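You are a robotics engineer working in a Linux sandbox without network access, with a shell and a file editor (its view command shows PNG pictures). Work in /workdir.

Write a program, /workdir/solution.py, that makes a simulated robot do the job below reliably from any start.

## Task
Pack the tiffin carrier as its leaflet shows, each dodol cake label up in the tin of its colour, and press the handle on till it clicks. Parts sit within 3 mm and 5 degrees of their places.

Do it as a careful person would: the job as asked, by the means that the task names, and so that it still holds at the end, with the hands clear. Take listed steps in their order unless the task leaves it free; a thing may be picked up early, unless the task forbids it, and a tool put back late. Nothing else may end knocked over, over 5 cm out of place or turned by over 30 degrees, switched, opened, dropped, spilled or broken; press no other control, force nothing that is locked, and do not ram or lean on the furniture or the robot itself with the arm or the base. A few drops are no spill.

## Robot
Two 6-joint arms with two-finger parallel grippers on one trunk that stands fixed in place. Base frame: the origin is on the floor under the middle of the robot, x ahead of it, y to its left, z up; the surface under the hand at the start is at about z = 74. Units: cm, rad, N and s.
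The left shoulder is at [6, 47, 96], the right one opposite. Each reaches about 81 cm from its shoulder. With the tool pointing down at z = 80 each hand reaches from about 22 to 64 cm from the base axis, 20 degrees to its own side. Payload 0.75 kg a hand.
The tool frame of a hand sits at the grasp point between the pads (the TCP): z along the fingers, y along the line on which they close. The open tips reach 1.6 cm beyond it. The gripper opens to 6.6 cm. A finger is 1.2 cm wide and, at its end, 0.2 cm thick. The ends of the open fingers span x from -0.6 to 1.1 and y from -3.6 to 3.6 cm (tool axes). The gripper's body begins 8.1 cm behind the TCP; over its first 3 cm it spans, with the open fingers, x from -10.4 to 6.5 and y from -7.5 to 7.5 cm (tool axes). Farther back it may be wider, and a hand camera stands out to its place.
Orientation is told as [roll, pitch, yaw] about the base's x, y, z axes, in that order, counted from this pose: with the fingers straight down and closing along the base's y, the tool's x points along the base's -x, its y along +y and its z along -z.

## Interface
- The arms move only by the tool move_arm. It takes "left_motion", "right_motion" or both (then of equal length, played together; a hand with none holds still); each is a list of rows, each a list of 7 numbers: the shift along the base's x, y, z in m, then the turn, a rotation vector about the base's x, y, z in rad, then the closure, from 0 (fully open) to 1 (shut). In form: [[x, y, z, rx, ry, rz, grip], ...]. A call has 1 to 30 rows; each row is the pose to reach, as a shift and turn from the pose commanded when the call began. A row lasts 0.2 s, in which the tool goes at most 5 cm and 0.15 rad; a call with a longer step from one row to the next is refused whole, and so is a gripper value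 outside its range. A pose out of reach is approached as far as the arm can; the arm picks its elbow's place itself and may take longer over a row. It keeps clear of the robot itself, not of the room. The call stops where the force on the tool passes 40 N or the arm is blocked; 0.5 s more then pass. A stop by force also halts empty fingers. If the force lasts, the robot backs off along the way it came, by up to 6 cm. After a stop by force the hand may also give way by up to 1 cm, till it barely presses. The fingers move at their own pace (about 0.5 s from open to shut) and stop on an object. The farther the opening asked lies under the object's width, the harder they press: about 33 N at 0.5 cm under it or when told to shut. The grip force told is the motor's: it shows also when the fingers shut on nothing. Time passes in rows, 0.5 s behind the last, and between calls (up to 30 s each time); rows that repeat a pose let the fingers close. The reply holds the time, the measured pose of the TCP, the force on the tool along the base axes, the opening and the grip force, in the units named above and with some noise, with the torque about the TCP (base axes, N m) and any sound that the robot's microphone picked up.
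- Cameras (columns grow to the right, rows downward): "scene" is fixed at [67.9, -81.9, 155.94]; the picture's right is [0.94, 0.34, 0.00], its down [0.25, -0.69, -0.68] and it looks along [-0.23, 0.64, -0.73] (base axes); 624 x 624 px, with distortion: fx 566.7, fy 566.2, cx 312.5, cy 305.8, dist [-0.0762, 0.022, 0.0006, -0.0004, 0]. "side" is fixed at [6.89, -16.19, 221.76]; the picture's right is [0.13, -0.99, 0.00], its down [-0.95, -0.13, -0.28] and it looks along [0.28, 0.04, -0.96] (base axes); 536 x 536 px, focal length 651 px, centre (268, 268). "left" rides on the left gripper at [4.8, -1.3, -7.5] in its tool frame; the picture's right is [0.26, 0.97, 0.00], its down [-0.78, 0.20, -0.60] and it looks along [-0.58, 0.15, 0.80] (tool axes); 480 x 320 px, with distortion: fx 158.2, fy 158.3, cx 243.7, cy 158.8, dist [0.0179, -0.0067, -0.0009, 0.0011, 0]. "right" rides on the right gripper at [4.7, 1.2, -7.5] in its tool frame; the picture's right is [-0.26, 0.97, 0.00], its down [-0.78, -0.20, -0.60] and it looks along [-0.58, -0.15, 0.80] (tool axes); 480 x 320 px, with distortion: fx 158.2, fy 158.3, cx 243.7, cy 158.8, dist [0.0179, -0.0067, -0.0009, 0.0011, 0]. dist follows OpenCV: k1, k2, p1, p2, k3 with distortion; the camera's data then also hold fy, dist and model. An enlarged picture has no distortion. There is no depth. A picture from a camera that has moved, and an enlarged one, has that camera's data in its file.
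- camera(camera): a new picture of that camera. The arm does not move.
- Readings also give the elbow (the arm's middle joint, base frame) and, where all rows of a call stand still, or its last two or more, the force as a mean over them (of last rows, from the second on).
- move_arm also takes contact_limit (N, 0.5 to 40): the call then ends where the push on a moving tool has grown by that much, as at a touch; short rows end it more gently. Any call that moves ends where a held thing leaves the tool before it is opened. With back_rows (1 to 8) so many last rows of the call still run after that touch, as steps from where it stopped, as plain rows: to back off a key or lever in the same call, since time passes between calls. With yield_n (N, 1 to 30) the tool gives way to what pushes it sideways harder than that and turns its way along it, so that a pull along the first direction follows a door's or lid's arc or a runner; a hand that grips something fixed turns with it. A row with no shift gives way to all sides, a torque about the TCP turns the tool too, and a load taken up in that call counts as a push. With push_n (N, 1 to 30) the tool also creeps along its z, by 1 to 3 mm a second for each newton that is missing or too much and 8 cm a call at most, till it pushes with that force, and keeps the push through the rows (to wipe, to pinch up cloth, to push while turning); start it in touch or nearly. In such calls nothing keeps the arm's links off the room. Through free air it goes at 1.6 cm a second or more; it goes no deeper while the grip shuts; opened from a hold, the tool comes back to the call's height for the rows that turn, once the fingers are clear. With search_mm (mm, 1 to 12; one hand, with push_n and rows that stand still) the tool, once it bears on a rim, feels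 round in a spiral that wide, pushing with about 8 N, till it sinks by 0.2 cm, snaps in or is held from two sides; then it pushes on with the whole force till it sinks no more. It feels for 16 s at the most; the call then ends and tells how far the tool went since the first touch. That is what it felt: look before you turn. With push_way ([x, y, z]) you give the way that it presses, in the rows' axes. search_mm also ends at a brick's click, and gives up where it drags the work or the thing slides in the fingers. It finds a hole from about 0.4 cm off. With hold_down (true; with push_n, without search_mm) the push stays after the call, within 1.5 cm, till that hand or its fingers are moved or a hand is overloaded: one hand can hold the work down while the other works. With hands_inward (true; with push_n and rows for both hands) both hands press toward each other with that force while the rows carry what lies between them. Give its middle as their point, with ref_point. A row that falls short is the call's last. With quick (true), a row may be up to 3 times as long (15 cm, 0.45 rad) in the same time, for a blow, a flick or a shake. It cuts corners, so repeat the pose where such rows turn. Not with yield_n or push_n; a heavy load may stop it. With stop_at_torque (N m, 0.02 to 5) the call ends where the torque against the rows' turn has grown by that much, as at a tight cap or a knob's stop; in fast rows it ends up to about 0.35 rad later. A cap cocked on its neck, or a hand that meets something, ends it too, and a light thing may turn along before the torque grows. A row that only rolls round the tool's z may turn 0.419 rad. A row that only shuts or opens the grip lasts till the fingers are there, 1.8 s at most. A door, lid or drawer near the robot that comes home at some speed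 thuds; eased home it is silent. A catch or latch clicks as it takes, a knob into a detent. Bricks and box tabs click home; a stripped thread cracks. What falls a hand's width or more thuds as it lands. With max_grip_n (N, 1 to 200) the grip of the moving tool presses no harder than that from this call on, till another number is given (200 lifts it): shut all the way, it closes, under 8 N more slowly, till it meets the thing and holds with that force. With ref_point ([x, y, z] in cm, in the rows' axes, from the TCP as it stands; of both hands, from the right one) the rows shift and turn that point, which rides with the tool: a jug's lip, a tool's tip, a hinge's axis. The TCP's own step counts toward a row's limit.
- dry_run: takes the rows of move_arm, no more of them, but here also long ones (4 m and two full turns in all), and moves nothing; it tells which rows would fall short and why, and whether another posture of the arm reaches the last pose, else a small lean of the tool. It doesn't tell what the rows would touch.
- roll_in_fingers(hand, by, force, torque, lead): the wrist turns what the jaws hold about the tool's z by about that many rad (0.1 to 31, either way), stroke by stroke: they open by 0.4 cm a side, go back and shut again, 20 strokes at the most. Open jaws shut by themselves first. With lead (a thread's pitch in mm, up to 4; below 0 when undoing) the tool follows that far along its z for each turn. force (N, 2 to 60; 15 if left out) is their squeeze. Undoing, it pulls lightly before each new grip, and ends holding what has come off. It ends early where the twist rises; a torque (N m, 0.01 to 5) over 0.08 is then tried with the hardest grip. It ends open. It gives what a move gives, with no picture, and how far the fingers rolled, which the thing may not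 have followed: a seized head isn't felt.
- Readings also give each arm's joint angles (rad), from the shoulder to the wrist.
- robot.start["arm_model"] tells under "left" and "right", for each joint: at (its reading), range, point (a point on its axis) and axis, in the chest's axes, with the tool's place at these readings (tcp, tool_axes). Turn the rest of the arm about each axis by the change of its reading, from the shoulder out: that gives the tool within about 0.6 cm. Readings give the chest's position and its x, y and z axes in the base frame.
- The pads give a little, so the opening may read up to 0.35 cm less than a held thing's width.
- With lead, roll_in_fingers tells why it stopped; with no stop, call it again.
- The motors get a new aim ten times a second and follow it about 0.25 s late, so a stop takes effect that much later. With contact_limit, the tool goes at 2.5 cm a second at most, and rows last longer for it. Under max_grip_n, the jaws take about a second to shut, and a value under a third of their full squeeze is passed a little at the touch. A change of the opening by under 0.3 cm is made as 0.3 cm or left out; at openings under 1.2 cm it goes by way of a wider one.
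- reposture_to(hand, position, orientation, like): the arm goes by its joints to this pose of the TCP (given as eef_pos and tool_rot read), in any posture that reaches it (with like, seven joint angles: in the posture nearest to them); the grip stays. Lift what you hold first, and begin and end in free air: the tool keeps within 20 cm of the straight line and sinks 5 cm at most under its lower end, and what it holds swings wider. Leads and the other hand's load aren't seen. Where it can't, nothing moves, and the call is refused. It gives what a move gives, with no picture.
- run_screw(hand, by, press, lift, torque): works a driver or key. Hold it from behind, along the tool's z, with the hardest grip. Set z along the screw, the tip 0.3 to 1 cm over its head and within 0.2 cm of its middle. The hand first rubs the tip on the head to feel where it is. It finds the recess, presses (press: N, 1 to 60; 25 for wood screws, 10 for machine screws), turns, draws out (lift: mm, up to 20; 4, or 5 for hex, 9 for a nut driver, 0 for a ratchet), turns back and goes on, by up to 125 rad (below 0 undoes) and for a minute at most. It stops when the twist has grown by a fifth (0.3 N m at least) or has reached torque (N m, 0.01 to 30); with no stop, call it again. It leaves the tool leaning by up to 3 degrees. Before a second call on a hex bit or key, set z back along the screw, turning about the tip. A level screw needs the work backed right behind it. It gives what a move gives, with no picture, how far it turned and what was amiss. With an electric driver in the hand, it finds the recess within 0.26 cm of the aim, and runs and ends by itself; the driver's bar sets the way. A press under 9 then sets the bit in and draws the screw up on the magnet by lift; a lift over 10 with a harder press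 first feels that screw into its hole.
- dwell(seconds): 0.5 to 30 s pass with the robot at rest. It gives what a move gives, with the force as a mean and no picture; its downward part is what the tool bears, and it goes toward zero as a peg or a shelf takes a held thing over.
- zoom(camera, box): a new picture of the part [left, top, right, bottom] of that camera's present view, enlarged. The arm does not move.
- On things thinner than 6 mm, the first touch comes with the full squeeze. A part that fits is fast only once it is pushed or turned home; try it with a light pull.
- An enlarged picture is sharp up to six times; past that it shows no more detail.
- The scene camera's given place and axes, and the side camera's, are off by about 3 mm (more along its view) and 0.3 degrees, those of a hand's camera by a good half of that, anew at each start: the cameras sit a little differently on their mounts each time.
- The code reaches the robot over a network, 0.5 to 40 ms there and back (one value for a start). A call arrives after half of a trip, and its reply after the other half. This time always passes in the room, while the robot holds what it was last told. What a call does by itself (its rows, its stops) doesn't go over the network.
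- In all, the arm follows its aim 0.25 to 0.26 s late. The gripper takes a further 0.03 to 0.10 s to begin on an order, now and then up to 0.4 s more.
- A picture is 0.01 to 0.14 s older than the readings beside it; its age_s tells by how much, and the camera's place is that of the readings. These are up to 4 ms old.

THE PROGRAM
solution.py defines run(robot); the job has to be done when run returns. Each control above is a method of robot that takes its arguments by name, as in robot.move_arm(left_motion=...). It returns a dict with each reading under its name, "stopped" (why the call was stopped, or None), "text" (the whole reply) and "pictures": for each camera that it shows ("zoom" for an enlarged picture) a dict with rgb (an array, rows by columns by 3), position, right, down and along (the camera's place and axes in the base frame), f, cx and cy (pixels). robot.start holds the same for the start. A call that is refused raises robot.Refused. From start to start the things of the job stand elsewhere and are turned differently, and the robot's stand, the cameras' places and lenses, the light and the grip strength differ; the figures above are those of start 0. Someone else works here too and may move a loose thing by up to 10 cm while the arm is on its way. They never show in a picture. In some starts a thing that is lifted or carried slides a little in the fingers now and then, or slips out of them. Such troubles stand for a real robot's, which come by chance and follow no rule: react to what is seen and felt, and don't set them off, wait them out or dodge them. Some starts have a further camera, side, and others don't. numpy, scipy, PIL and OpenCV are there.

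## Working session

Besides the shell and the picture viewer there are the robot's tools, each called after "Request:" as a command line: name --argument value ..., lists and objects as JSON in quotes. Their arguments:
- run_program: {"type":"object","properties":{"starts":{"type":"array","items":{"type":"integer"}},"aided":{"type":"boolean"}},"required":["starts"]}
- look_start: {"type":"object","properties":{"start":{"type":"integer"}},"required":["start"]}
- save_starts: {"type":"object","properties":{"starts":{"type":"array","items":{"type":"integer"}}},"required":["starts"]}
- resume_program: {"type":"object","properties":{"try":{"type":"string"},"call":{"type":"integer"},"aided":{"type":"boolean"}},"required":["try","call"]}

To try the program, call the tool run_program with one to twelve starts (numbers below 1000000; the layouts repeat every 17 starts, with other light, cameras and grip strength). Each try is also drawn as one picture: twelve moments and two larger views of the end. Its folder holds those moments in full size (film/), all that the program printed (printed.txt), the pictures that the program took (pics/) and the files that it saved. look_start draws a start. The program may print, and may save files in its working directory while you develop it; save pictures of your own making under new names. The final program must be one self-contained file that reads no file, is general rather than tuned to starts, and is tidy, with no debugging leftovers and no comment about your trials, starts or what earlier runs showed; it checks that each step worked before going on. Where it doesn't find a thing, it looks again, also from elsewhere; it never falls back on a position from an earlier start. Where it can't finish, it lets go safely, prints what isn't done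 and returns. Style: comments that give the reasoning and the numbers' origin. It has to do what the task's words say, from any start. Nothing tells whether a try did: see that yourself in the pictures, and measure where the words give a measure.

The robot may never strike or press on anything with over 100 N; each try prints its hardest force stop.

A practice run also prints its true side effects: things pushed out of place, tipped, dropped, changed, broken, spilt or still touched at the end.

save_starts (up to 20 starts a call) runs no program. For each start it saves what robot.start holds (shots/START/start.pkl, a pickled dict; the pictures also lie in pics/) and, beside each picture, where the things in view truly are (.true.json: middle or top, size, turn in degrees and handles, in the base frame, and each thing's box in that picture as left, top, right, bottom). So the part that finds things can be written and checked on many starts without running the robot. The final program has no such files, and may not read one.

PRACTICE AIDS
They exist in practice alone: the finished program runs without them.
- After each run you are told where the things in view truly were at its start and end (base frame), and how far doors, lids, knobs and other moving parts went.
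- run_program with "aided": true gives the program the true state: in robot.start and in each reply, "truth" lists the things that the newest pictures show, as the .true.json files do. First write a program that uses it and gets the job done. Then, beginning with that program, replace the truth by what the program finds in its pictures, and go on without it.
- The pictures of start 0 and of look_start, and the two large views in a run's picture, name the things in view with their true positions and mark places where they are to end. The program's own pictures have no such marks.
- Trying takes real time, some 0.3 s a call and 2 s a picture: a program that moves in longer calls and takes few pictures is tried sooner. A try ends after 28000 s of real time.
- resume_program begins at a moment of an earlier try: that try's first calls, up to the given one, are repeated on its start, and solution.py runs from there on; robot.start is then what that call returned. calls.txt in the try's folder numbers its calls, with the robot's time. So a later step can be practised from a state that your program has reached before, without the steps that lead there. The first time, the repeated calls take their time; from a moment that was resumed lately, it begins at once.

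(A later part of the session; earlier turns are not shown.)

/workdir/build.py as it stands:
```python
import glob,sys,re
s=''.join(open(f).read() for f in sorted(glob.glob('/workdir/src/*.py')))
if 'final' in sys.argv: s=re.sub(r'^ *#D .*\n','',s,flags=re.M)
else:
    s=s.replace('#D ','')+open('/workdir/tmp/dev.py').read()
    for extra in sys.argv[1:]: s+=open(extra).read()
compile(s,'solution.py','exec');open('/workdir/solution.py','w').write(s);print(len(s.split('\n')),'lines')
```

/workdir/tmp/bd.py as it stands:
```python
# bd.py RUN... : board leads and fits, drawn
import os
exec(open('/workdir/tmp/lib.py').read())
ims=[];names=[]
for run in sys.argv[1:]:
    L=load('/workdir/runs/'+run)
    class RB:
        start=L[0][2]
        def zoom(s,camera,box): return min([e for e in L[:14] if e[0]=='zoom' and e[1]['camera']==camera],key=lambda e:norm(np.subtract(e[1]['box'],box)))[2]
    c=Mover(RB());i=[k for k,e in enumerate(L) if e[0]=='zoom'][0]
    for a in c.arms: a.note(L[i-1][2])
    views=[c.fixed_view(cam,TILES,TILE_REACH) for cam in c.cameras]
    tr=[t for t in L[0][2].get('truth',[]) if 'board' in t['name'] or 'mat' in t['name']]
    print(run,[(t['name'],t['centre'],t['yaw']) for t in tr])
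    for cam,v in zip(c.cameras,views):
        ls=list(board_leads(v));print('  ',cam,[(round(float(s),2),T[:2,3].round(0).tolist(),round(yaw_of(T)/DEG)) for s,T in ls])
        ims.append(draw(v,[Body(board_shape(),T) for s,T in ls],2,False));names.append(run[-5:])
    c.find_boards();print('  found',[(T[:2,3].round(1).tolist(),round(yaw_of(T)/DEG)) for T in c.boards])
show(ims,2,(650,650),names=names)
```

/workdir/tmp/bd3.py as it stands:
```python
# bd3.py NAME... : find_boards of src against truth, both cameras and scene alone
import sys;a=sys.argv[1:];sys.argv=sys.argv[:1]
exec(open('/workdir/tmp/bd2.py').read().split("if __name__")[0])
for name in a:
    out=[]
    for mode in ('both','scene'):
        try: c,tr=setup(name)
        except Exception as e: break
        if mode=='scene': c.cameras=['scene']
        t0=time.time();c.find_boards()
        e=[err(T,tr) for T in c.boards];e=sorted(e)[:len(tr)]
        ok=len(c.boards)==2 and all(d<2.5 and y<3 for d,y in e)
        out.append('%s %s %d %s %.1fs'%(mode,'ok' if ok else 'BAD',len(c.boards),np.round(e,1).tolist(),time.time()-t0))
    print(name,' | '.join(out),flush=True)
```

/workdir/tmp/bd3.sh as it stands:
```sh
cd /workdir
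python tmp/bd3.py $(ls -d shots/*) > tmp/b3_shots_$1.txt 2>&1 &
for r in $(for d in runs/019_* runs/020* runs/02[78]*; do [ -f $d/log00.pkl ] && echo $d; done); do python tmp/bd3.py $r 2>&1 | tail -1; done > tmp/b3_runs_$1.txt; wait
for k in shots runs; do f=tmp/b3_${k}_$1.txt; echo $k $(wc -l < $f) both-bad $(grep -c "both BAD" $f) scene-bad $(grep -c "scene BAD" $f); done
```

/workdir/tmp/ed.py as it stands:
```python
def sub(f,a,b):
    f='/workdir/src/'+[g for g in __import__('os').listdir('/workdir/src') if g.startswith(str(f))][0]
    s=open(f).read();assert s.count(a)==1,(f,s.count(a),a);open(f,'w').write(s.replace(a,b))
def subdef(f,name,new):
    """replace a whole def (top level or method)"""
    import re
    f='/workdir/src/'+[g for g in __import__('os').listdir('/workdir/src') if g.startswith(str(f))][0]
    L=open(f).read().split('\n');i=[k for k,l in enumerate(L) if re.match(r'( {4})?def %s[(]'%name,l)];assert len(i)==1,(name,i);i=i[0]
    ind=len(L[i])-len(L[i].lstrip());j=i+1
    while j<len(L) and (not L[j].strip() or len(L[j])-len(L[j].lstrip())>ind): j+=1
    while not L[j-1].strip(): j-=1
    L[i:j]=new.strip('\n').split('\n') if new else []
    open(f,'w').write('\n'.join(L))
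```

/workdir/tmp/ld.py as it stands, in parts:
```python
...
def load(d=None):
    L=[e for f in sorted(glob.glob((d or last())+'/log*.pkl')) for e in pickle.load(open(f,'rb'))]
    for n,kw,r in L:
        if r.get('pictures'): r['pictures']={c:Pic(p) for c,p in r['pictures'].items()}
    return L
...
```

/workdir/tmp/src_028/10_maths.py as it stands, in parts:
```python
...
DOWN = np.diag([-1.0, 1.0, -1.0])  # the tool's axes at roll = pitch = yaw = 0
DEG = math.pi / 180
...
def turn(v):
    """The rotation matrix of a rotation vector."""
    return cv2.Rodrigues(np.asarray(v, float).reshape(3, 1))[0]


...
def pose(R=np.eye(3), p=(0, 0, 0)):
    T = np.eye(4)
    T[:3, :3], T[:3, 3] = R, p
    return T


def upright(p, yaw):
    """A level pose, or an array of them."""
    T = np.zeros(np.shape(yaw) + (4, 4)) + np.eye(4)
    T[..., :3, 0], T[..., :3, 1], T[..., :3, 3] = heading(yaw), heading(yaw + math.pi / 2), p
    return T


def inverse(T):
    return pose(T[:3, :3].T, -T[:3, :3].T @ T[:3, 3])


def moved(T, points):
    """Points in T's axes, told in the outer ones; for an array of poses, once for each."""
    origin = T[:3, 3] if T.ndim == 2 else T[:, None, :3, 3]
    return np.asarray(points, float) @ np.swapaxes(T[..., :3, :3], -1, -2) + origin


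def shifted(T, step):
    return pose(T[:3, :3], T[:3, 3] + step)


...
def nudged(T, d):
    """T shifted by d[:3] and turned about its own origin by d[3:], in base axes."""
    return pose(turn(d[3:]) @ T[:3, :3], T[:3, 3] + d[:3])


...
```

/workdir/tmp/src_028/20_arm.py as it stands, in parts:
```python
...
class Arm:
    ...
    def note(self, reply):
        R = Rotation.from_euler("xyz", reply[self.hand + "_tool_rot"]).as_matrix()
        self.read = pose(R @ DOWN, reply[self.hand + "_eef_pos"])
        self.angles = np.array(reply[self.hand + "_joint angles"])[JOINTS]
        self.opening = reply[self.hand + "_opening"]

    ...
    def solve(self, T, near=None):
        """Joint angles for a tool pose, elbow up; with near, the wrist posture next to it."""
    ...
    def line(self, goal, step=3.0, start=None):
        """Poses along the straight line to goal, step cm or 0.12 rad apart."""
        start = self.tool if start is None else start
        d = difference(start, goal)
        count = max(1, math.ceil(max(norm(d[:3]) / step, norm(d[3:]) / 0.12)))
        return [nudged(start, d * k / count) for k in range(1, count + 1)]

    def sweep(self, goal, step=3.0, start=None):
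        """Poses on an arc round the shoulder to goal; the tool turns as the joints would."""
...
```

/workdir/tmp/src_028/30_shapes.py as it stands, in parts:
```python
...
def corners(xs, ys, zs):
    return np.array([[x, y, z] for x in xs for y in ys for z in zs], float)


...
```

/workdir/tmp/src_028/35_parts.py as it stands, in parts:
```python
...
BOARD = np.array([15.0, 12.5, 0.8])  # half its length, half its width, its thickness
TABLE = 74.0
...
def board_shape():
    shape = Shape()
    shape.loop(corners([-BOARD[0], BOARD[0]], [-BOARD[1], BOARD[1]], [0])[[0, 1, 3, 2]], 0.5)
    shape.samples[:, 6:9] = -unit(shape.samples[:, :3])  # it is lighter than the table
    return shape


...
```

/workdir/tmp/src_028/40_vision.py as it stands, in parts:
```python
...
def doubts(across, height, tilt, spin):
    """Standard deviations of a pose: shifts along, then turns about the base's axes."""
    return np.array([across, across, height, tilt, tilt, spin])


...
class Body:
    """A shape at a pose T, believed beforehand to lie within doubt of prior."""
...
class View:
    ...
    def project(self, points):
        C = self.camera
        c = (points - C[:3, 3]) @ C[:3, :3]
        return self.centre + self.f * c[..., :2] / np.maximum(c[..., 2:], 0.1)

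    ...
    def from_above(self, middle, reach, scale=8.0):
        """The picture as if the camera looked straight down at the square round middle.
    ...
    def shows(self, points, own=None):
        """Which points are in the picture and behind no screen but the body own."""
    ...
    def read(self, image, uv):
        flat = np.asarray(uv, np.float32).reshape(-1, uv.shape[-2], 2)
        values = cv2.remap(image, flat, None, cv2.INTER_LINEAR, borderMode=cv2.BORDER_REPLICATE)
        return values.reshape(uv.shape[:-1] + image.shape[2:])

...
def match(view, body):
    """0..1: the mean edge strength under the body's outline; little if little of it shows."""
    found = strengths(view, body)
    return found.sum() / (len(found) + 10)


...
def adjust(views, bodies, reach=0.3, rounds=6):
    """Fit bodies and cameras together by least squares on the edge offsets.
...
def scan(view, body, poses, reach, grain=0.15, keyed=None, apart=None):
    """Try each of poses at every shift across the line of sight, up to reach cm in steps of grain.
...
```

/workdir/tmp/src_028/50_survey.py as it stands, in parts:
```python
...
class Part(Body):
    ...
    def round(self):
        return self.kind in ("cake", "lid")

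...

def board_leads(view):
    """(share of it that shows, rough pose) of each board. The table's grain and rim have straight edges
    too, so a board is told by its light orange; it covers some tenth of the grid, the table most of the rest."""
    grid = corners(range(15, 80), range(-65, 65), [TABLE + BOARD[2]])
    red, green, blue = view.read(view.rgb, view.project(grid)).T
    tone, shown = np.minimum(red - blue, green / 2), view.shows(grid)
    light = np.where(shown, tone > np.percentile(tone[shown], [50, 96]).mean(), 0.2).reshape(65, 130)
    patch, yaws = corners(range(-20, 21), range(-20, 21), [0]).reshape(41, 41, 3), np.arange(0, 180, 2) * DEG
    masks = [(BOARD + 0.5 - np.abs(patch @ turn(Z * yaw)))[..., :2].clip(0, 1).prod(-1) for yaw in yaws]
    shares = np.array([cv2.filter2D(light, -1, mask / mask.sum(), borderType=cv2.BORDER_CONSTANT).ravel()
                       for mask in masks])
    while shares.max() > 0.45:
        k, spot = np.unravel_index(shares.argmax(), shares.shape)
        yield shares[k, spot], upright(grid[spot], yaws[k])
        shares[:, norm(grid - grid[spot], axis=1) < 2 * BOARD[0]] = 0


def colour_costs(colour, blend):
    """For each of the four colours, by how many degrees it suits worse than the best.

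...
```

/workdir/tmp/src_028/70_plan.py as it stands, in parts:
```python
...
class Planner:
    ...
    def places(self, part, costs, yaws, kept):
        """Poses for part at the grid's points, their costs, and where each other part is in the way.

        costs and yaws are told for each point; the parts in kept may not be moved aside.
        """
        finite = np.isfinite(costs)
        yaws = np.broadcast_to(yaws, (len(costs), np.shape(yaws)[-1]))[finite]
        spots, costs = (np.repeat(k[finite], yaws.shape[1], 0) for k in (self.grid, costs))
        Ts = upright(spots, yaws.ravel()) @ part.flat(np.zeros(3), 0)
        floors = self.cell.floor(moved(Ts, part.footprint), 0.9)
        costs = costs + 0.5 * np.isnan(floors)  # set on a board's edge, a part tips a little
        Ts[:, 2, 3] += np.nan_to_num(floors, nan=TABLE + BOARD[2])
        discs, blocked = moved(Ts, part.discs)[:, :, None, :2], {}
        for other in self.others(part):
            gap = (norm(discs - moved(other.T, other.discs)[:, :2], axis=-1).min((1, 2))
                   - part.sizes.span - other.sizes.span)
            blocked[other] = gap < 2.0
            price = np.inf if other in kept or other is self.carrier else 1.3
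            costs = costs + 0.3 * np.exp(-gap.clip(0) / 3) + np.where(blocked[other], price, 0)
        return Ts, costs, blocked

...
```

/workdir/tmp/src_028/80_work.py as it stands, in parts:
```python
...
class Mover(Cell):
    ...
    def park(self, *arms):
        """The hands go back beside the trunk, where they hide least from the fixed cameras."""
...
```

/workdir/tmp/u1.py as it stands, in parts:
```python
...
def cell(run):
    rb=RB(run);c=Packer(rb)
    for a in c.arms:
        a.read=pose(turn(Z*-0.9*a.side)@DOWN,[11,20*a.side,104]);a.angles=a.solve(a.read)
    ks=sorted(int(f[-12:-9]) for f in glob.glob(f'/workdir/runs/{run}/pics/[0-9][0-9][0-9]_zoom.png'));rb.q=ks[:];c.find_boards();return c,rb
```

```bash
cd /workdir/tmp; cat > e1.py <<'E'
from ed import *
subdef(50,'board_leads','''
def board_leads(view):
    """(merit, pose) of what may be a board. The table's grain and rim have straight edges too, and floor and
    sunlight its light orange, so both count. It covers some tenth of the grid, the table most of the rest."""
    grid = corners(range(15, 80), range(-65, 65), [TABLE + BOARD[2]])
    red, green, blue = view.read(view.rgb, view.project(grid)).T
    tone, shown = np.minimum(red - blue, green / 2), view.shows(grid)
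    light = np.where(shown, tone > np.percentile(tone[shown], [50, 96]).mean(), 0.2)

    def merit(score, T):
        return score + 0.4 * light[(np.abs(moved(inverse(T), grid)[:, :2]) < BOARD[:2]).all(1)].sum() / BOARD_AREA

    poses = [upright(grid.mean(0), yaw * DEG) for yaw in range(0, 180, 2)]
    rough = scan(view.from_above(grid.mean(0), 75, 4), Body(board_shape(), poses[0]), poses, 55, 0.5, apart=2)
    for _, T in sorted(rough[:200], key=lambda lead: -merit(*lead))[:24]:
        board = Body(board_shape(), T, doubts(1.0, 0.01, 1e-5, 0.03))
        adjust([view], [board], 1.2, 5)
        yield merit(match(view, board), board.T), board.T
'''.replace('BOARD_AREA','750'))
E
python e1.py; cd ..; bash tmp/bd3.sh new; grep BAD tmp/b3_*_new.txt | cut -c1-200; head -3 tmp/b3_runs_new.txt
```

```text
shots 73 both-bad 5 scene-bad 35
runs 34 both-bad 0 scene-bad 4
tmp/b3_runs_new.txt:runs/019_start103 both ok 2 [[0.3, 0.2], [0.4, 0.5]] 1.5s | scene BAD 1 [[0.6, 0.4]] 0.7s
tmp/b3_runs_new.txt:runs/020_start6012 both ok 2 [[0.4, 0.1], [0.5, 0.0]] 1.4s | scene BAD 1 [[0.4, 0.1]] 0.7s
tmp/b3_runs_new.txt:runs/027_start7012 both ok 2 [[0.6, 0.1], [0.6, 0.5]] 1.6s | scene BAD 2 [[0.6, 0.4], [4.5, 0.1]] 0.8s
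tmp/b3_runs_new.txt:runs/028_start97003 both ok 2 [[0.3, 0.1], [0.6, 0.0]] 1.4s | scene BAD 1 [[0.9, 0.1]] 0.6s
tmp/b3_shots_new.txt:shots/0 both BAD 1 [[0.0, 0.2]] 1.6s | scene BAD 1 [[0.2, 0.1]] 0.7s
tmp/b3_shots_new.txt:shots/1 both ok 2 [[0.4, 0.1], [0.5, 0.3]] 1.5s | scene BAD 1 [[0.6, 0.1]] 0.8s
tmp/b3_shots_new.txt:shots/10 both ok 2 [[0.3, 0.3], [0.5, 0.3]] 1.5s | scene BAD 2 [[0.6, 0.3], [2.7, 89.6]] 0.8s
tmp/b3_shots_new.txt:shots/11 both BAD 2 [[0.6, 0.3], [9.7, 87.6]] 1.7s | scene BAD 1 [[0.7, 0.3]] 0.8s
tmp/b3_shots_new.txt:shots/14 both ok 2 [[0.8, 0.3], [0.9, 0.2]] 1.6s | scene BAD 1 [[1.0, 0.3]] 0.8s
tmp/b3_shots_new.txt:shots/15 both ok 2 [[0.5, 0.4], [0.7, 0.3]] 1.5s | scene BAD 1 [[0.5, 0.6]] 0.7s
tmp/b3_shots_new.txt:shots/2 both ok 2 [[0.2, 0.0], [0.4, 0.6]] 1.7s | scene BAD 1 [[0.6, 0.1]] 0.8s
tmp/b3_shots_new.txt:shots/31415 both ok 2 [[0.5, 0.3], [0.5, 0.1]] 1.6s | scene BAD 1 [[0.7, 0.0]] 0.8s
tmp/b3_shots_new.txt:shots/4 both ok 2 [[0.4, 0.6], [0.5, 0.2]] 1.4s | scene BAD 1 [[0.3, 0.5]] 0.7s
tmp/b3_shots_new.txt:shots/5000 both ok 2 [[0.3, 0.3]] 1.6s | scene BAD 1 [[61.6, 4.2]] 0.8s
tmp/b3_shots_new.txt:shots/5002 both ok 2 [[0.5, 0.4], [0.5, 0.0]] 1.6s | scene BAD 2 [[0.7, 0.5], [5.2, 0.0]] 0.9s
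tmp/b3_shots_new.txt:shots/5003 both ok 2 [[0.4, 0.3], [0.5, 0.0]] 1.4s | scene BAD 1 [[0.4, 0.1]] 0.8s
tmp/b3_shots_new.txt:shots/5006 both ok 2 [[0.2, 0.1], [0.2, 0.6]] 1.4s | scene BAD 1 [[0.4, 0.7]] 0.7s
tmp/b3_shots_new.txt:shots/5008 both ok 2 [[0.7, 0.3], [0.8, 0.3]] 1.5s | scene BAD 2 [[0.7, 0.3], [4.1, 89.7]] 0.6s
tmp/b3_shots_new.txt:shots/5009 both ok 2 [[0.4, 0.1], [0.5, 0.2]] 1.4s | scene BAD 1 [[0.5, 0.2]] 0.7s
tmp/b3_shots_new.txt:shots/5014 both ok 2 [[0.5, 0.3], [0.5, 0.2]] 1.4s | scene BAD 1 [[0.9, 0.4]] 0.8s
tmp/b3_shots_new.txt:shots/5015 both BAD 1 [[0.7, 0.4]] 1.5s | scene BAD 1 [[0.1, 0.4]] 0.8s
tmp/b3_shots_new.txt:shots/5016 both ok 2 [[0.1, 0.2], [0.2, 0.4]] 1.5s | scene BAD 1 [[0.2, 0.4]] 0.7s
tmp/b3_shots_new.txt:shots/5022 both BAD 1 [[0.1, 0.3]] 1.4s | scene BAD 1 [[0.2, 0.3]] 0.7s
tmp/b3_shots_new.txt:shots/5023 both ok 2 [[0.6, 0.1], [0.6, 0.6]] 1.6s | scene BAD 1 [[0.7, 0.6]] 0.8s
tmp/b3_shots_new.txt:shots/5025 both ok 2 [[0.4, 0.2], [0.6, 0.2]] 1.3s | scene BAD 1 [[0.7, 0.2]] 0.6s
tmp/b3_shots_new.txt:shots/5026 both ok 2 [[0.4, 0.1], [0.4, 0.0]] 1.3s | scene BAD 2 [[0.8, 0.4], [7.0, 87.3]] 0.6s
tmp/b3_shots_new.txt:shots/5030 both ok 2 [[0.1, 0.4]] 1.3s | scene BAD 1 [[61.2, 0.4]] 0.7s
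tmp/b3_shots_new.txt:shots/5031 both ok 2 [[0.3, 0.0], [0.6, 0.5]] 1.3s | scene BAD 1 [[1.0, 0.0]] 0.6s
tmp/b3_shots_new.txt:shots/5032 both ok 2 [[0.1, 0.3], [0.1, 0.3]] 1.3s | scene BAD 1 [[0.3, 0.2]] 0.6s
tmp/b3_shots_new.txt:shots/5033 both ok 2 [[0.1, 0.3], [0.2, 0.2]] 1.3s | scene BAD 1 [[0.5, 0.2]] 0.6s
tmp/b3_shots_new.txt:shots/555001 both ok 2 [[0.4, 0.3], [0.4, 0.3]] 1.3s | scene BAD 1 [[0.8, 0.4]] 0.6s
tmp/b3_shots_new.txt:shots/6 both ok 2 [[0.1, 0.4], [0.3, 0.1]] 1.3s | scene BAD 1 [[0.1, 0.0]] 0.6s
tmp/b3_shots_new.txt:shots/6007 both ok 2 [[0.1, 0.2], [0.1, 0.5]] 1.3s | scene BAD 1 [[0.1, 0.4]] 0.6s
tmp/b3_shots_new.txt:shots/7 both ok 2 [[0.3, 0.2], [0.3, 0.1]] 1.2s | scene BAD 1 [[0.4, 0.1]] 0.7s
tmp/b3_shots_new.txt:shots/77123 both ok 2 [[0.6, 0.0], [0.8, 0.0]] 1.3s | scene BAD 2 [[0.7, 0.1], [9.8, 87.2]] 0.7s
tmp/b3_shots_new.txt:shots/8 both ok 2 [[0.1, 0.1], [0.2, 0.6]] 1.4s | scene BAD 1 [[0.8, 0.7]] 0.7s
tmp/b3_shots_new.txt:shots/876543 both ok 2 [[0.2, 0.3], [0.4, 0.1]] 1.4s | scene BAD 1 [[0.2, 0.2]] 0.7s
tmp/b3_shots_new.txt:shots/8888 both ok 2 [[0.1, 0.1], [0.3, 0.1]] 1.4s | scene BAD 1 [[0.1, 0.2]] 0.7s
tmp/b3_shots_new.txt:shots/999999 both BAD 2 [[0.2, 0.3], [5.8, 0.1]] 1.3s | scene BAD 2 [[0.6, 0.3], [5.4, 0.1]] 0.7s
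runs/019_start103 both ok 2 [[0.3, 0.2], [0.4, 0.5]] 1.5s | scene BAD 1 [[0.6, 0.4]] 0.7s
runs/019_start106 both ok 2 [[0.5, 0.4], [0.6, 0.1]] 1.4s | scene ok 2 [[0.6, 0.3], [0.8, 0.1]] 0.8s
runs/019_start107 both ok 2 [[0.3, 0.1], [0.5, 0.3]] 1.7s | scene ok 2 [[0.4, 0.1], [0.7, 0.3]] 0.9s
```

```bash
cd /workdir; for d in shots/*; do [ -f $d/pics/000_side.png ] || ls $d/pics | head -3; done | head; for d in runs/*; do [ -f $d/pics/000_side.png ] || echo $d; done | head -20; python tmp/bd.py 027_start7012 028_start97003 019_start103 2>&1 | tail -12 | cut -c1-400
```

```text
runs/002_start13
runs/003_start13
runs/004_start13
runs/005_start13
runs/006_start20
runs/006_start21
runs/006_start22
runs/007_start15
runs/008_start0
runs/008_start10
runs/008_start12
runs/008_start2
runs/008_start6
runs/008_start9
runs/009_start0
runs/009_start2
runs/010_start0
runs/010_start16
runs/011_start16
runs/012_start0
027_start7012 [('tiffin tin board', [42.0, 27.5, 74.4], -90.0), ('tiffin cake board', [44.7, -33.8, 74.4], -99.0)]
   scene [(0.96, [45.0, -34.0], 171), (0.71, [42.0, 28.0], 0), (0.73, [42.0, -31.0], 81), (0.82, [42.0, 32.0], 0), (0.6, [46.0, 28.0], 0), (0.73, [46.0, 32.0], 0), (0.43, [48.0, 35.0], 152), (0.55, [51.0, 28.0], 179), (0.67, [48.0, 29.0], 90), (0.6, [48.0, 25.0], 90), (0.58, [37.0, -31.0], 90), (0.41, [54.0, 32.0], 152), (0.49, [40.0, -42.0], 1), (0.4, [52.0, 36.0], 62), (0.38, [52.0, 33.0], 152),
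   side [(1.01, [45.0, -34.0], 172), (0.89, [42.0, 28.0], 0), (0.78, [48.0, -34.0], 172), (0.75, [42.0, -33.0], 172), (0.69, [39.0, -33.0], 172), (0.66, [47.0, 28.0], 0), (0.64, [43.0, -31.0], 81), (0.67, [42.0, 31.0], 0), (0.59, [37.0, 28.0], 0), (0.6, [51.0, 28.0], 0), (0.61, [52.0, -35.0], 172), (0.61, [48.0, -31.0], 81), (0.6, [54.0, -35.0], 172), (0.54, [42.0, 36.0], 0), (0.57, [49.0, 30.0], 
  found [([44.9, -33.2], 171), ([42.1, 28.1], 0)]
028_start97003 [('tiffin tin board', [44.1, 25.6, 74.4], -89.0), ('tiffin cake board', [41.6, -32.0, 74.4], -90.0)]
   scene [(0.94, [41.0, -32.0], 0), (0.7, [30.0, -32.0], 0), (0.67, [44.0, 26.0], 1), (0.67, [44.0, -32.0], 0), (0.67, [47.0, -32.0], 0), (0.6, [41.0, -28.0], 0), (0.59, [30.0, 26.0], 0), (0.57, [41.0, -36.0], 0), (0.6, [43.0, -29.0], 90), (0.56, [41.0, 28.0], 91), (0.59, [28.0, 29.0], 90), (0.59, [28.0, -34.0], 90), (0.57, [39.0, -34.0], 90), (0.55, [39.0, -29.0], 90), (0.52, [41.0, -38.0], 0), (
   side [(0.98, [42.0, -32.0], 0), (0.79, [44.0, 26.0], 1), (0.73, [36.0, -32.0], 0), (0.68, [46.0, -32.0], 0), (0.63, [42.0, -28.0], 0), (0.61, [39.0, -35.0], 90), (0.62, [42.0, -36.0], 0), (0.6, [42.0, 26.0], 1), (0.61, [44.0, -29.0], 90), (0.59, [36.0, 26.0], 0), (0.59, [39.0, -29.0], 90), (0.58, [33.0, -35.0], 90), (0.59, [42.0, 28.0], 91), (0.56, [42.0, -39.0], 0), (0.57, [33.0, -29.0], 90), 
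  found [([41.1, -32.1], 0), ([43.8, 25.7], 1)]
019_start103 [('tiffin tin board', [44.1, 25.6, 74.4], -89.0), ('tiffin cake board', [41.6, -32.0, 74.4], -90.0)]
   scene [(0.98, [41.0, -32.0], 0), (0.75, [35.0, -32.0], 0), (0.65, [35.0, 25.0], 0), (0.63, [33.0, 28.0], 90), (0.63, [39.0, -30.0], 90), (0.59, [41.0, -29.0], 0), (0.59, [33.0, -30.0], 90), (0.61, [43.0, -30.0], 90), (0.58, [41.0, -37.0], 0), (0.59, [41.0, 28.0], 92), (0.58, [33.0, -35.0], 90), (0.59, [39.0, -35.0], 90), (0.62, [43.0, 25.0], 2), (0.51, [38.0, 28.0], 91), (0.5, [36.0, 28.0], 91)
   side [(0.99, [42.0, -32.0], 0), (0.78, [44.0, 26.0], 1), (0.75, [36.0, -32.0], 0), (0.7, [47.0, -32.0], 0), (0.66, [36.0, 26.0], 0), (0.63, [42.0, -36.0], 0), (0.63, [42.0, -28.0], 0), (0.63, [39.0, -34.0], 90), (0.64, [33.0, -32.0], 0), (0.63, [42.0, 29.0], 91), (0.61, [44.0, -29.0], 90), (0.6, [33.0, 26.0], 1), (0.59, [33.0, -34.0], 90), (0.57, [42.0, 26.0], 1), (0.59, [39.0, -29.0], 90), (0.
  found [([41.4, -31.9], 0), ([43.8, 25.9], 1)]
```

```bash
cd /workdir; grep -c "fell" runs/019*/dbg.txt runs/02*/dbg.txt | grep -v ":0"; grep -h "Setback" runs/019*/printed.txt runs/02*/printed.txt | sed 's/[0-9]\+/N/g' | cut -c1-110 | sort | uniq -c | sort -rn; grep -n "sweep" src/*
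```

```text
runs/019_start5006/dbg.txt:3
runs/028_start97003/dbg.txt:2
     19 Setback: the right arm stopped in row N (right hand): the held thing left the tool; the commanded pose is now 
     10 Setback: no camera shows the purple cake on the table.
      9 Setback: the purple cake does not show in the carrier.
      4 Setback: the hands' cameras lost sight of the green cake.
      4 Setback: the handle does not show in the carrier.
      4 Setback: neither hand has a way to move the yellow cake.
      3 Setback: the right hand's camera does not show the yellow tin where it was.
      3 Setback: the right hand's camera does not show the purple tin where it was.
      3 Setback: the right arm stopped in row N (right hand): the force on the tool passed its limit at N N (the readi
      3 Setback: the right arm fell N cm short.
      3 Setback: no camera shows the handle on the table.
      3 Setback: no camera shows the base.
      2 Setback: the right hand's camera does not show the yellow cake where it was.
      2 Setback: the right hand's camera does not show the green cake where it was.
      2 Setback: the left hand's camera does not show the yellow tin where it was.
      2 Setback: the left arm stopped in row N (left hand): the held thing left the tool; the commanded pose is now th
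      2 Setback: the left arm fell N cm short.
      2 Setback: the hands' cameras lost sight of the handle.
      1 Setback: the yellow tin has shifted in the fingers.
      1 Setback: the yellow tin does not line up with the carrier.
      1 Setback: the yellow cake does not show in the carrier.
      1 Setback: the right hand's camera does not show the red tin where it was.
      1 Setback: the right hand's camera does not show the red cake where it was.
      1 Setback: the right hand's camera does not show the purple cake where it was.
      1 Setback: the right hand's camera does not show the lid where it was.
      1 Setback: the purple tin does not show in the fingers.
      1 Setback: the left hand's camera does not show the yellow cake where it was.
      1 Setback: the left hand's camera does not show the handle where it was.
      1 Setback: the hands' cameras lost sight of the base.
      1 Setback: the handle's sockets do not find the straps.
      1 Setback: the fingers shut to N.N cm, so not on the handle.
      1 Setback: no camera shows the yellow cake on the table.
src/20_arm.py:201:    def sweep(self, goal, step=3.0, start=None):
src/80_work.py:47:            path = arm.line(a) + arm.sweep(b, start=a) + arm.line(goal, start=b)
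```

```bash
cd /workdir/tmp; cat > pk.py <<'E'
exec(open('/workdir/tmp/lib.py').read())
L=[e for e in load('/workdir/runs/028_start97003') if e[0]!='tag']
class RB: start=L[0][2]
c=Mover(RB())
for a in c.arms: a.note(L[429][2])
arm=c.left
def follow(path,**k):
    q=arm.solve(arm.read,arm.angles)
    for T in path:
        q=arm.solve(nudged(T,-arm.error),q);print(q.round(2))
arm.follow=follow
for e in ([0,0,0,0,0,0],[0,0,0,.03,-.03,0],[0,0,0,-.03,.03,0]):
    arm.error=np.array(e,float);print('err',e,arm.angles);c.park(arm)
E
python pk.py | awk 'NR<=9 || /err/ || NR%9==0'
```

```text
Traceback (most recent call last):
  File "/workdir/tmp/pk.py", line 5, in <module>
    for a in c.arms: a.note(L[429][2])
                     ~~~~~~^^^^^^^^^^^
  File "/workdir/src/20_arm.py", line 44, in note
    R = Rotation.from_euler("xyz", reply[self.hand + "_tool_rot"]).as_matrix()
                                   ~~~~~^^^^^^^^^^^^^^^^^^^^^^^^^
KeyError: 'left_tool_rot'
```

```bash
cd /workdir/tmp; sed -i 's/L\[429\]\[2\]/[e for e in L[:430] if e[0]=="move_arm"][-1][2]/' pk.py; python pk.py | awk '/err/{n=0} {n++} n<=8 || n%9==0'
```

```text
err [0, 0, 0, 0, 0, 0] [ 1.2   1.01  0.72 -1.08  0.25 -2.92]
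[ 1.2   0.99  0.72 -1.01  0.26 -2.99]
[ 1.22  0.91  0.85 -1.15  0.29 -2.7 ]
[ 1.23  0.84  0.96 -1.22  0.32 -2.48]
[ 1.25  0.78  1.05 -1.24  0.35 -2.31]
[ 1.27  0.73  1.12 -1.23  0.39 -2.17]
[ 1.29  0.67  1.19 -1.21  0.42 -2.04]
[ 1.31  0.63  1.25 -1.17  0.46 -1.93]
[ 1.32  0.58  1.3  -1.13  0.49 -1.82]
[ 1.44  0.22  1.62 -0.66  0.82 -0.97]
[ 1.46 -0.07  1.8  -0.25  1.18 -0.14]
err [0, 0, 0, 0.03, -0.03, 0] [ 1.2   1.01  0.72 -1.08  0.25 -2.92]
[ 1.2   0.98  0.74 -1.04  0.26 -2.96]
[ 1.22  0.9   0.87 -1.16  0.28 -2.69]
[ 1.23  0.83  0.97 -1.22  0.31 -2.48]
[ 1.25  0.77  1.06 -1.23  0.35 -2.31]
[ 1.27  0.72  1.13 -1.22  0.38 -2.17]
[ 1.29  0.67  1.2  -1.2   0.41 -2.05]
[ 1.3   0.62  1.26 -1.16  0.44 -1.94]
[ 1.32  0.57  1.31 -1.11  0.48 -1.83]
[ 1.42  0.21  1.63 -0.63  0.79 -1.  ]
[ 1.44 -0.09  1.82 -0.22  1.15 -0.17]
err [0, 0, 0, -0.03, 0.03, 0] [ 1.2   1.01  0.72 -1.08  0.25 -2.92]
[ 1.2   0.99  0.71 -0.99  0.27 -3.01]
[ 1.22  0.91  0.84 -1.14  0.29 -2.71]
[ 1.24  0.85  0.95 -1.22  0.32 -2.49]
[ 1.26  0.79  1.04 -1.25  0.36 -2.31]
[ 1.27  0.73  1.11 -1.24  0.4  -2.16]
[ 1.29  0.68  1.18 -1.22  0.43 -2.03]
[ 1.31  0.63  1.24 -1.19  0.47 -1.91]
[ 1.33  0.59  1.3  -1.15  0.51 -1.8 ]
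[ 1.45  0.23  1.61 -0.7   0.84 -0.95]
[ 1.47 -0.06  1.79 -0.29  1.21 -0.12]
```

```bash
cd /workdir/tmp; cat > e1.py <<'E'
from ed import *
sub(20,'''    def sweep(self, goal, step=3.0, start=None):
        """Poses on an arc round the shoulder to goal; the tool turns as the joints would."""
        start = self.tool if start is None else start
        a, b = self.solve(start), self.solve(goal)
''','''    def sweep(self, start, goal, onward, step=3.0):
        """Poses on an arc round the shoulder from start to goal. The tool turns as the joints would
        on their way from the present posture to the pose onward, so the wrist rolls the way round that it can."""
        a, b = self.solve(start, self.angles), self.solve(goal, self.solve(onward))
''')
sub(80,'arm.sweep(b, start=a)','arm.sweep(a, b, goal)')
sub(70,'''        Ts[:, 2, 3] += np.nan_to_num(floors, nan=TABLE + BOARD[2])
''','''        # A board that has not been found may lie anywhere, and a short drop does less harm than a push.
        Ts[:, 2, 3] += np.where(np.isnan(floors) | (len(self.cell.boards) < 2), TABLE + BOARD[2], floors)
''')
sub(50,'''        return score + 0.4 * light[(np.abs(moved(inverse(T), grid)[:, :2]) < BOARD[:2]).all(1)].sum() / 750
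''','''        covered = (np.abs(moved(inverse(T), grid)[:, :2]) < BOARD[:2]).all(1)
        return score + 0.4 * light[covered].sum() / (4 * BOARD[0] * BOARD[1])
''')
E
python e1.py; cat >> pk.py <<'E'
print('forced high')
arm.error=np.zeros(6);c.parts={};c.park(arm)
goal = pose(turn(Z * -0.9 * arm.side) @ DOWN, [11, 20 * arm.side, 104]);a=shifted(arm.tool,8*Z)
follow(arm.line(a)+arm.sweep(a,goal,goal))
E
python pk.py | tail -28 | awk 'NR<8||NR%4==0'
```

```text
[ 1.3   0.48  1.24 -0.61  0.55 -2.24]
[ 1.3   0.44  1.28 -0.59  0.58 -2.13]
[ 1.31  0.4   1.32 -0.56  0.61 -2.03]
[ 1.32  0.37  1.36 -0.53  0.64 -1.93]
[ 1.33  0.33  1.4  -0.51  0.67 -1.83]
[ 1.34  0.3   1.43 -0.48  0.7  -1.73]
[ 1.35  0.27  1.46 -0.45  0.74 -1.63]
[ 1.35  0.24  1.49 -0.42  0.77 -1.53]
[ 1.38  0.12  1.59 -0.32  0.91 -1.13]
[ 1.4   0.01  1.68 -0.23  1.06 -0.73]
[ 1.4  -0.09  1.76 -0.14  1.2  -0.32]
[ 1.4  -0.18  1.85 -0.07  1.35  0.09]
[ 1.39 -0.28  1.93  0.    1.49  0.49]
```

```bash
cd /workdir; bash tmp/bd3.sh new2; python build.py final; python tmp/tidy.py; python -c "import solution"; wc solution.py; sed -n 1,45p solution.py; grep -n "dbg\|#D\|truth" solution.py | head; df -h /workdir | tail -1; cp -r src tmp/src_029
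```

```text
shots 73 both-bad 5 scene-bad 35
runs 34 both-bad 0 scene-bad 4
2446 lines
unused run
? 704 # Fixed draws from a normal distribution, to spread trial poses over a doubt.
? 934 def seek(view, body, doubt, reach, trials=60):
? 938 of many trial poses are fitted, and then poses close to the best of these.
? 942 poses, fits = [nudged(guess, d * doubt) for d in DRAWS[:trials]], []
? 950 poses, reach = [nudged(best[1], 0.4 * d * doubt) for d in DRAWS[:1 + trials // 2]], min(reach, 0.8)
? 2431 def run(robot):
  2445  16472 125106 solution.py
"""Packs the tiffin carrier in the leaflet's order and presses its handle on.

The fixed cameras find the parts by their edges. A planner chooses a site for the base where the
right hand can work over it from above, and has the left hand bring what lies beyond that hand's
reach. The arms are soft and read their own poses badly, so each grasp and each insertion is
steered by the hands' cameras: the right one looks down past its load, the left one from the side.
A step that fails raises Trouble; the hands then put down what they hold, and all is looked at anew.
"""

import contextlib
import copy
import functools
import itertools
import math
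from collections import namedtuple

import cv2
import numpy as np
from scipy import ndimage
from scipy.optimize import linprog
from scipy.spatial import ConvexHull
from scipy.spatial.transform import Rotation

# ----------------------------------------------------------------------------
# Poses: 4 x 4 matrices, lengths in cm, angles in rad
# ----------------------------------------------------------------------------

X, Y, Z = np.eye(3)
DOWN = np.diag([-1.0, 1.0, -1.0])  # the tool's axes at roll = pitch = yaw = 0
DEG = math.pi / 180
norm = np.linalg.norm


class Trouble(Exception):
    """A step did not work; the text says what was seen or felt."""


def unit(v):
    v = np.asarray(v, float)
    return v / np.maximum(norm(v, axis=-1, keepdims=True), 1e-12)


def turn(v):
    """The rotation matrix of a rotation vector."""
    return cv2.Rodrigues(np.asarray(v, float).reshape(3, 1))[0]
/dev/vda        252G   11G   71G  13% /
```

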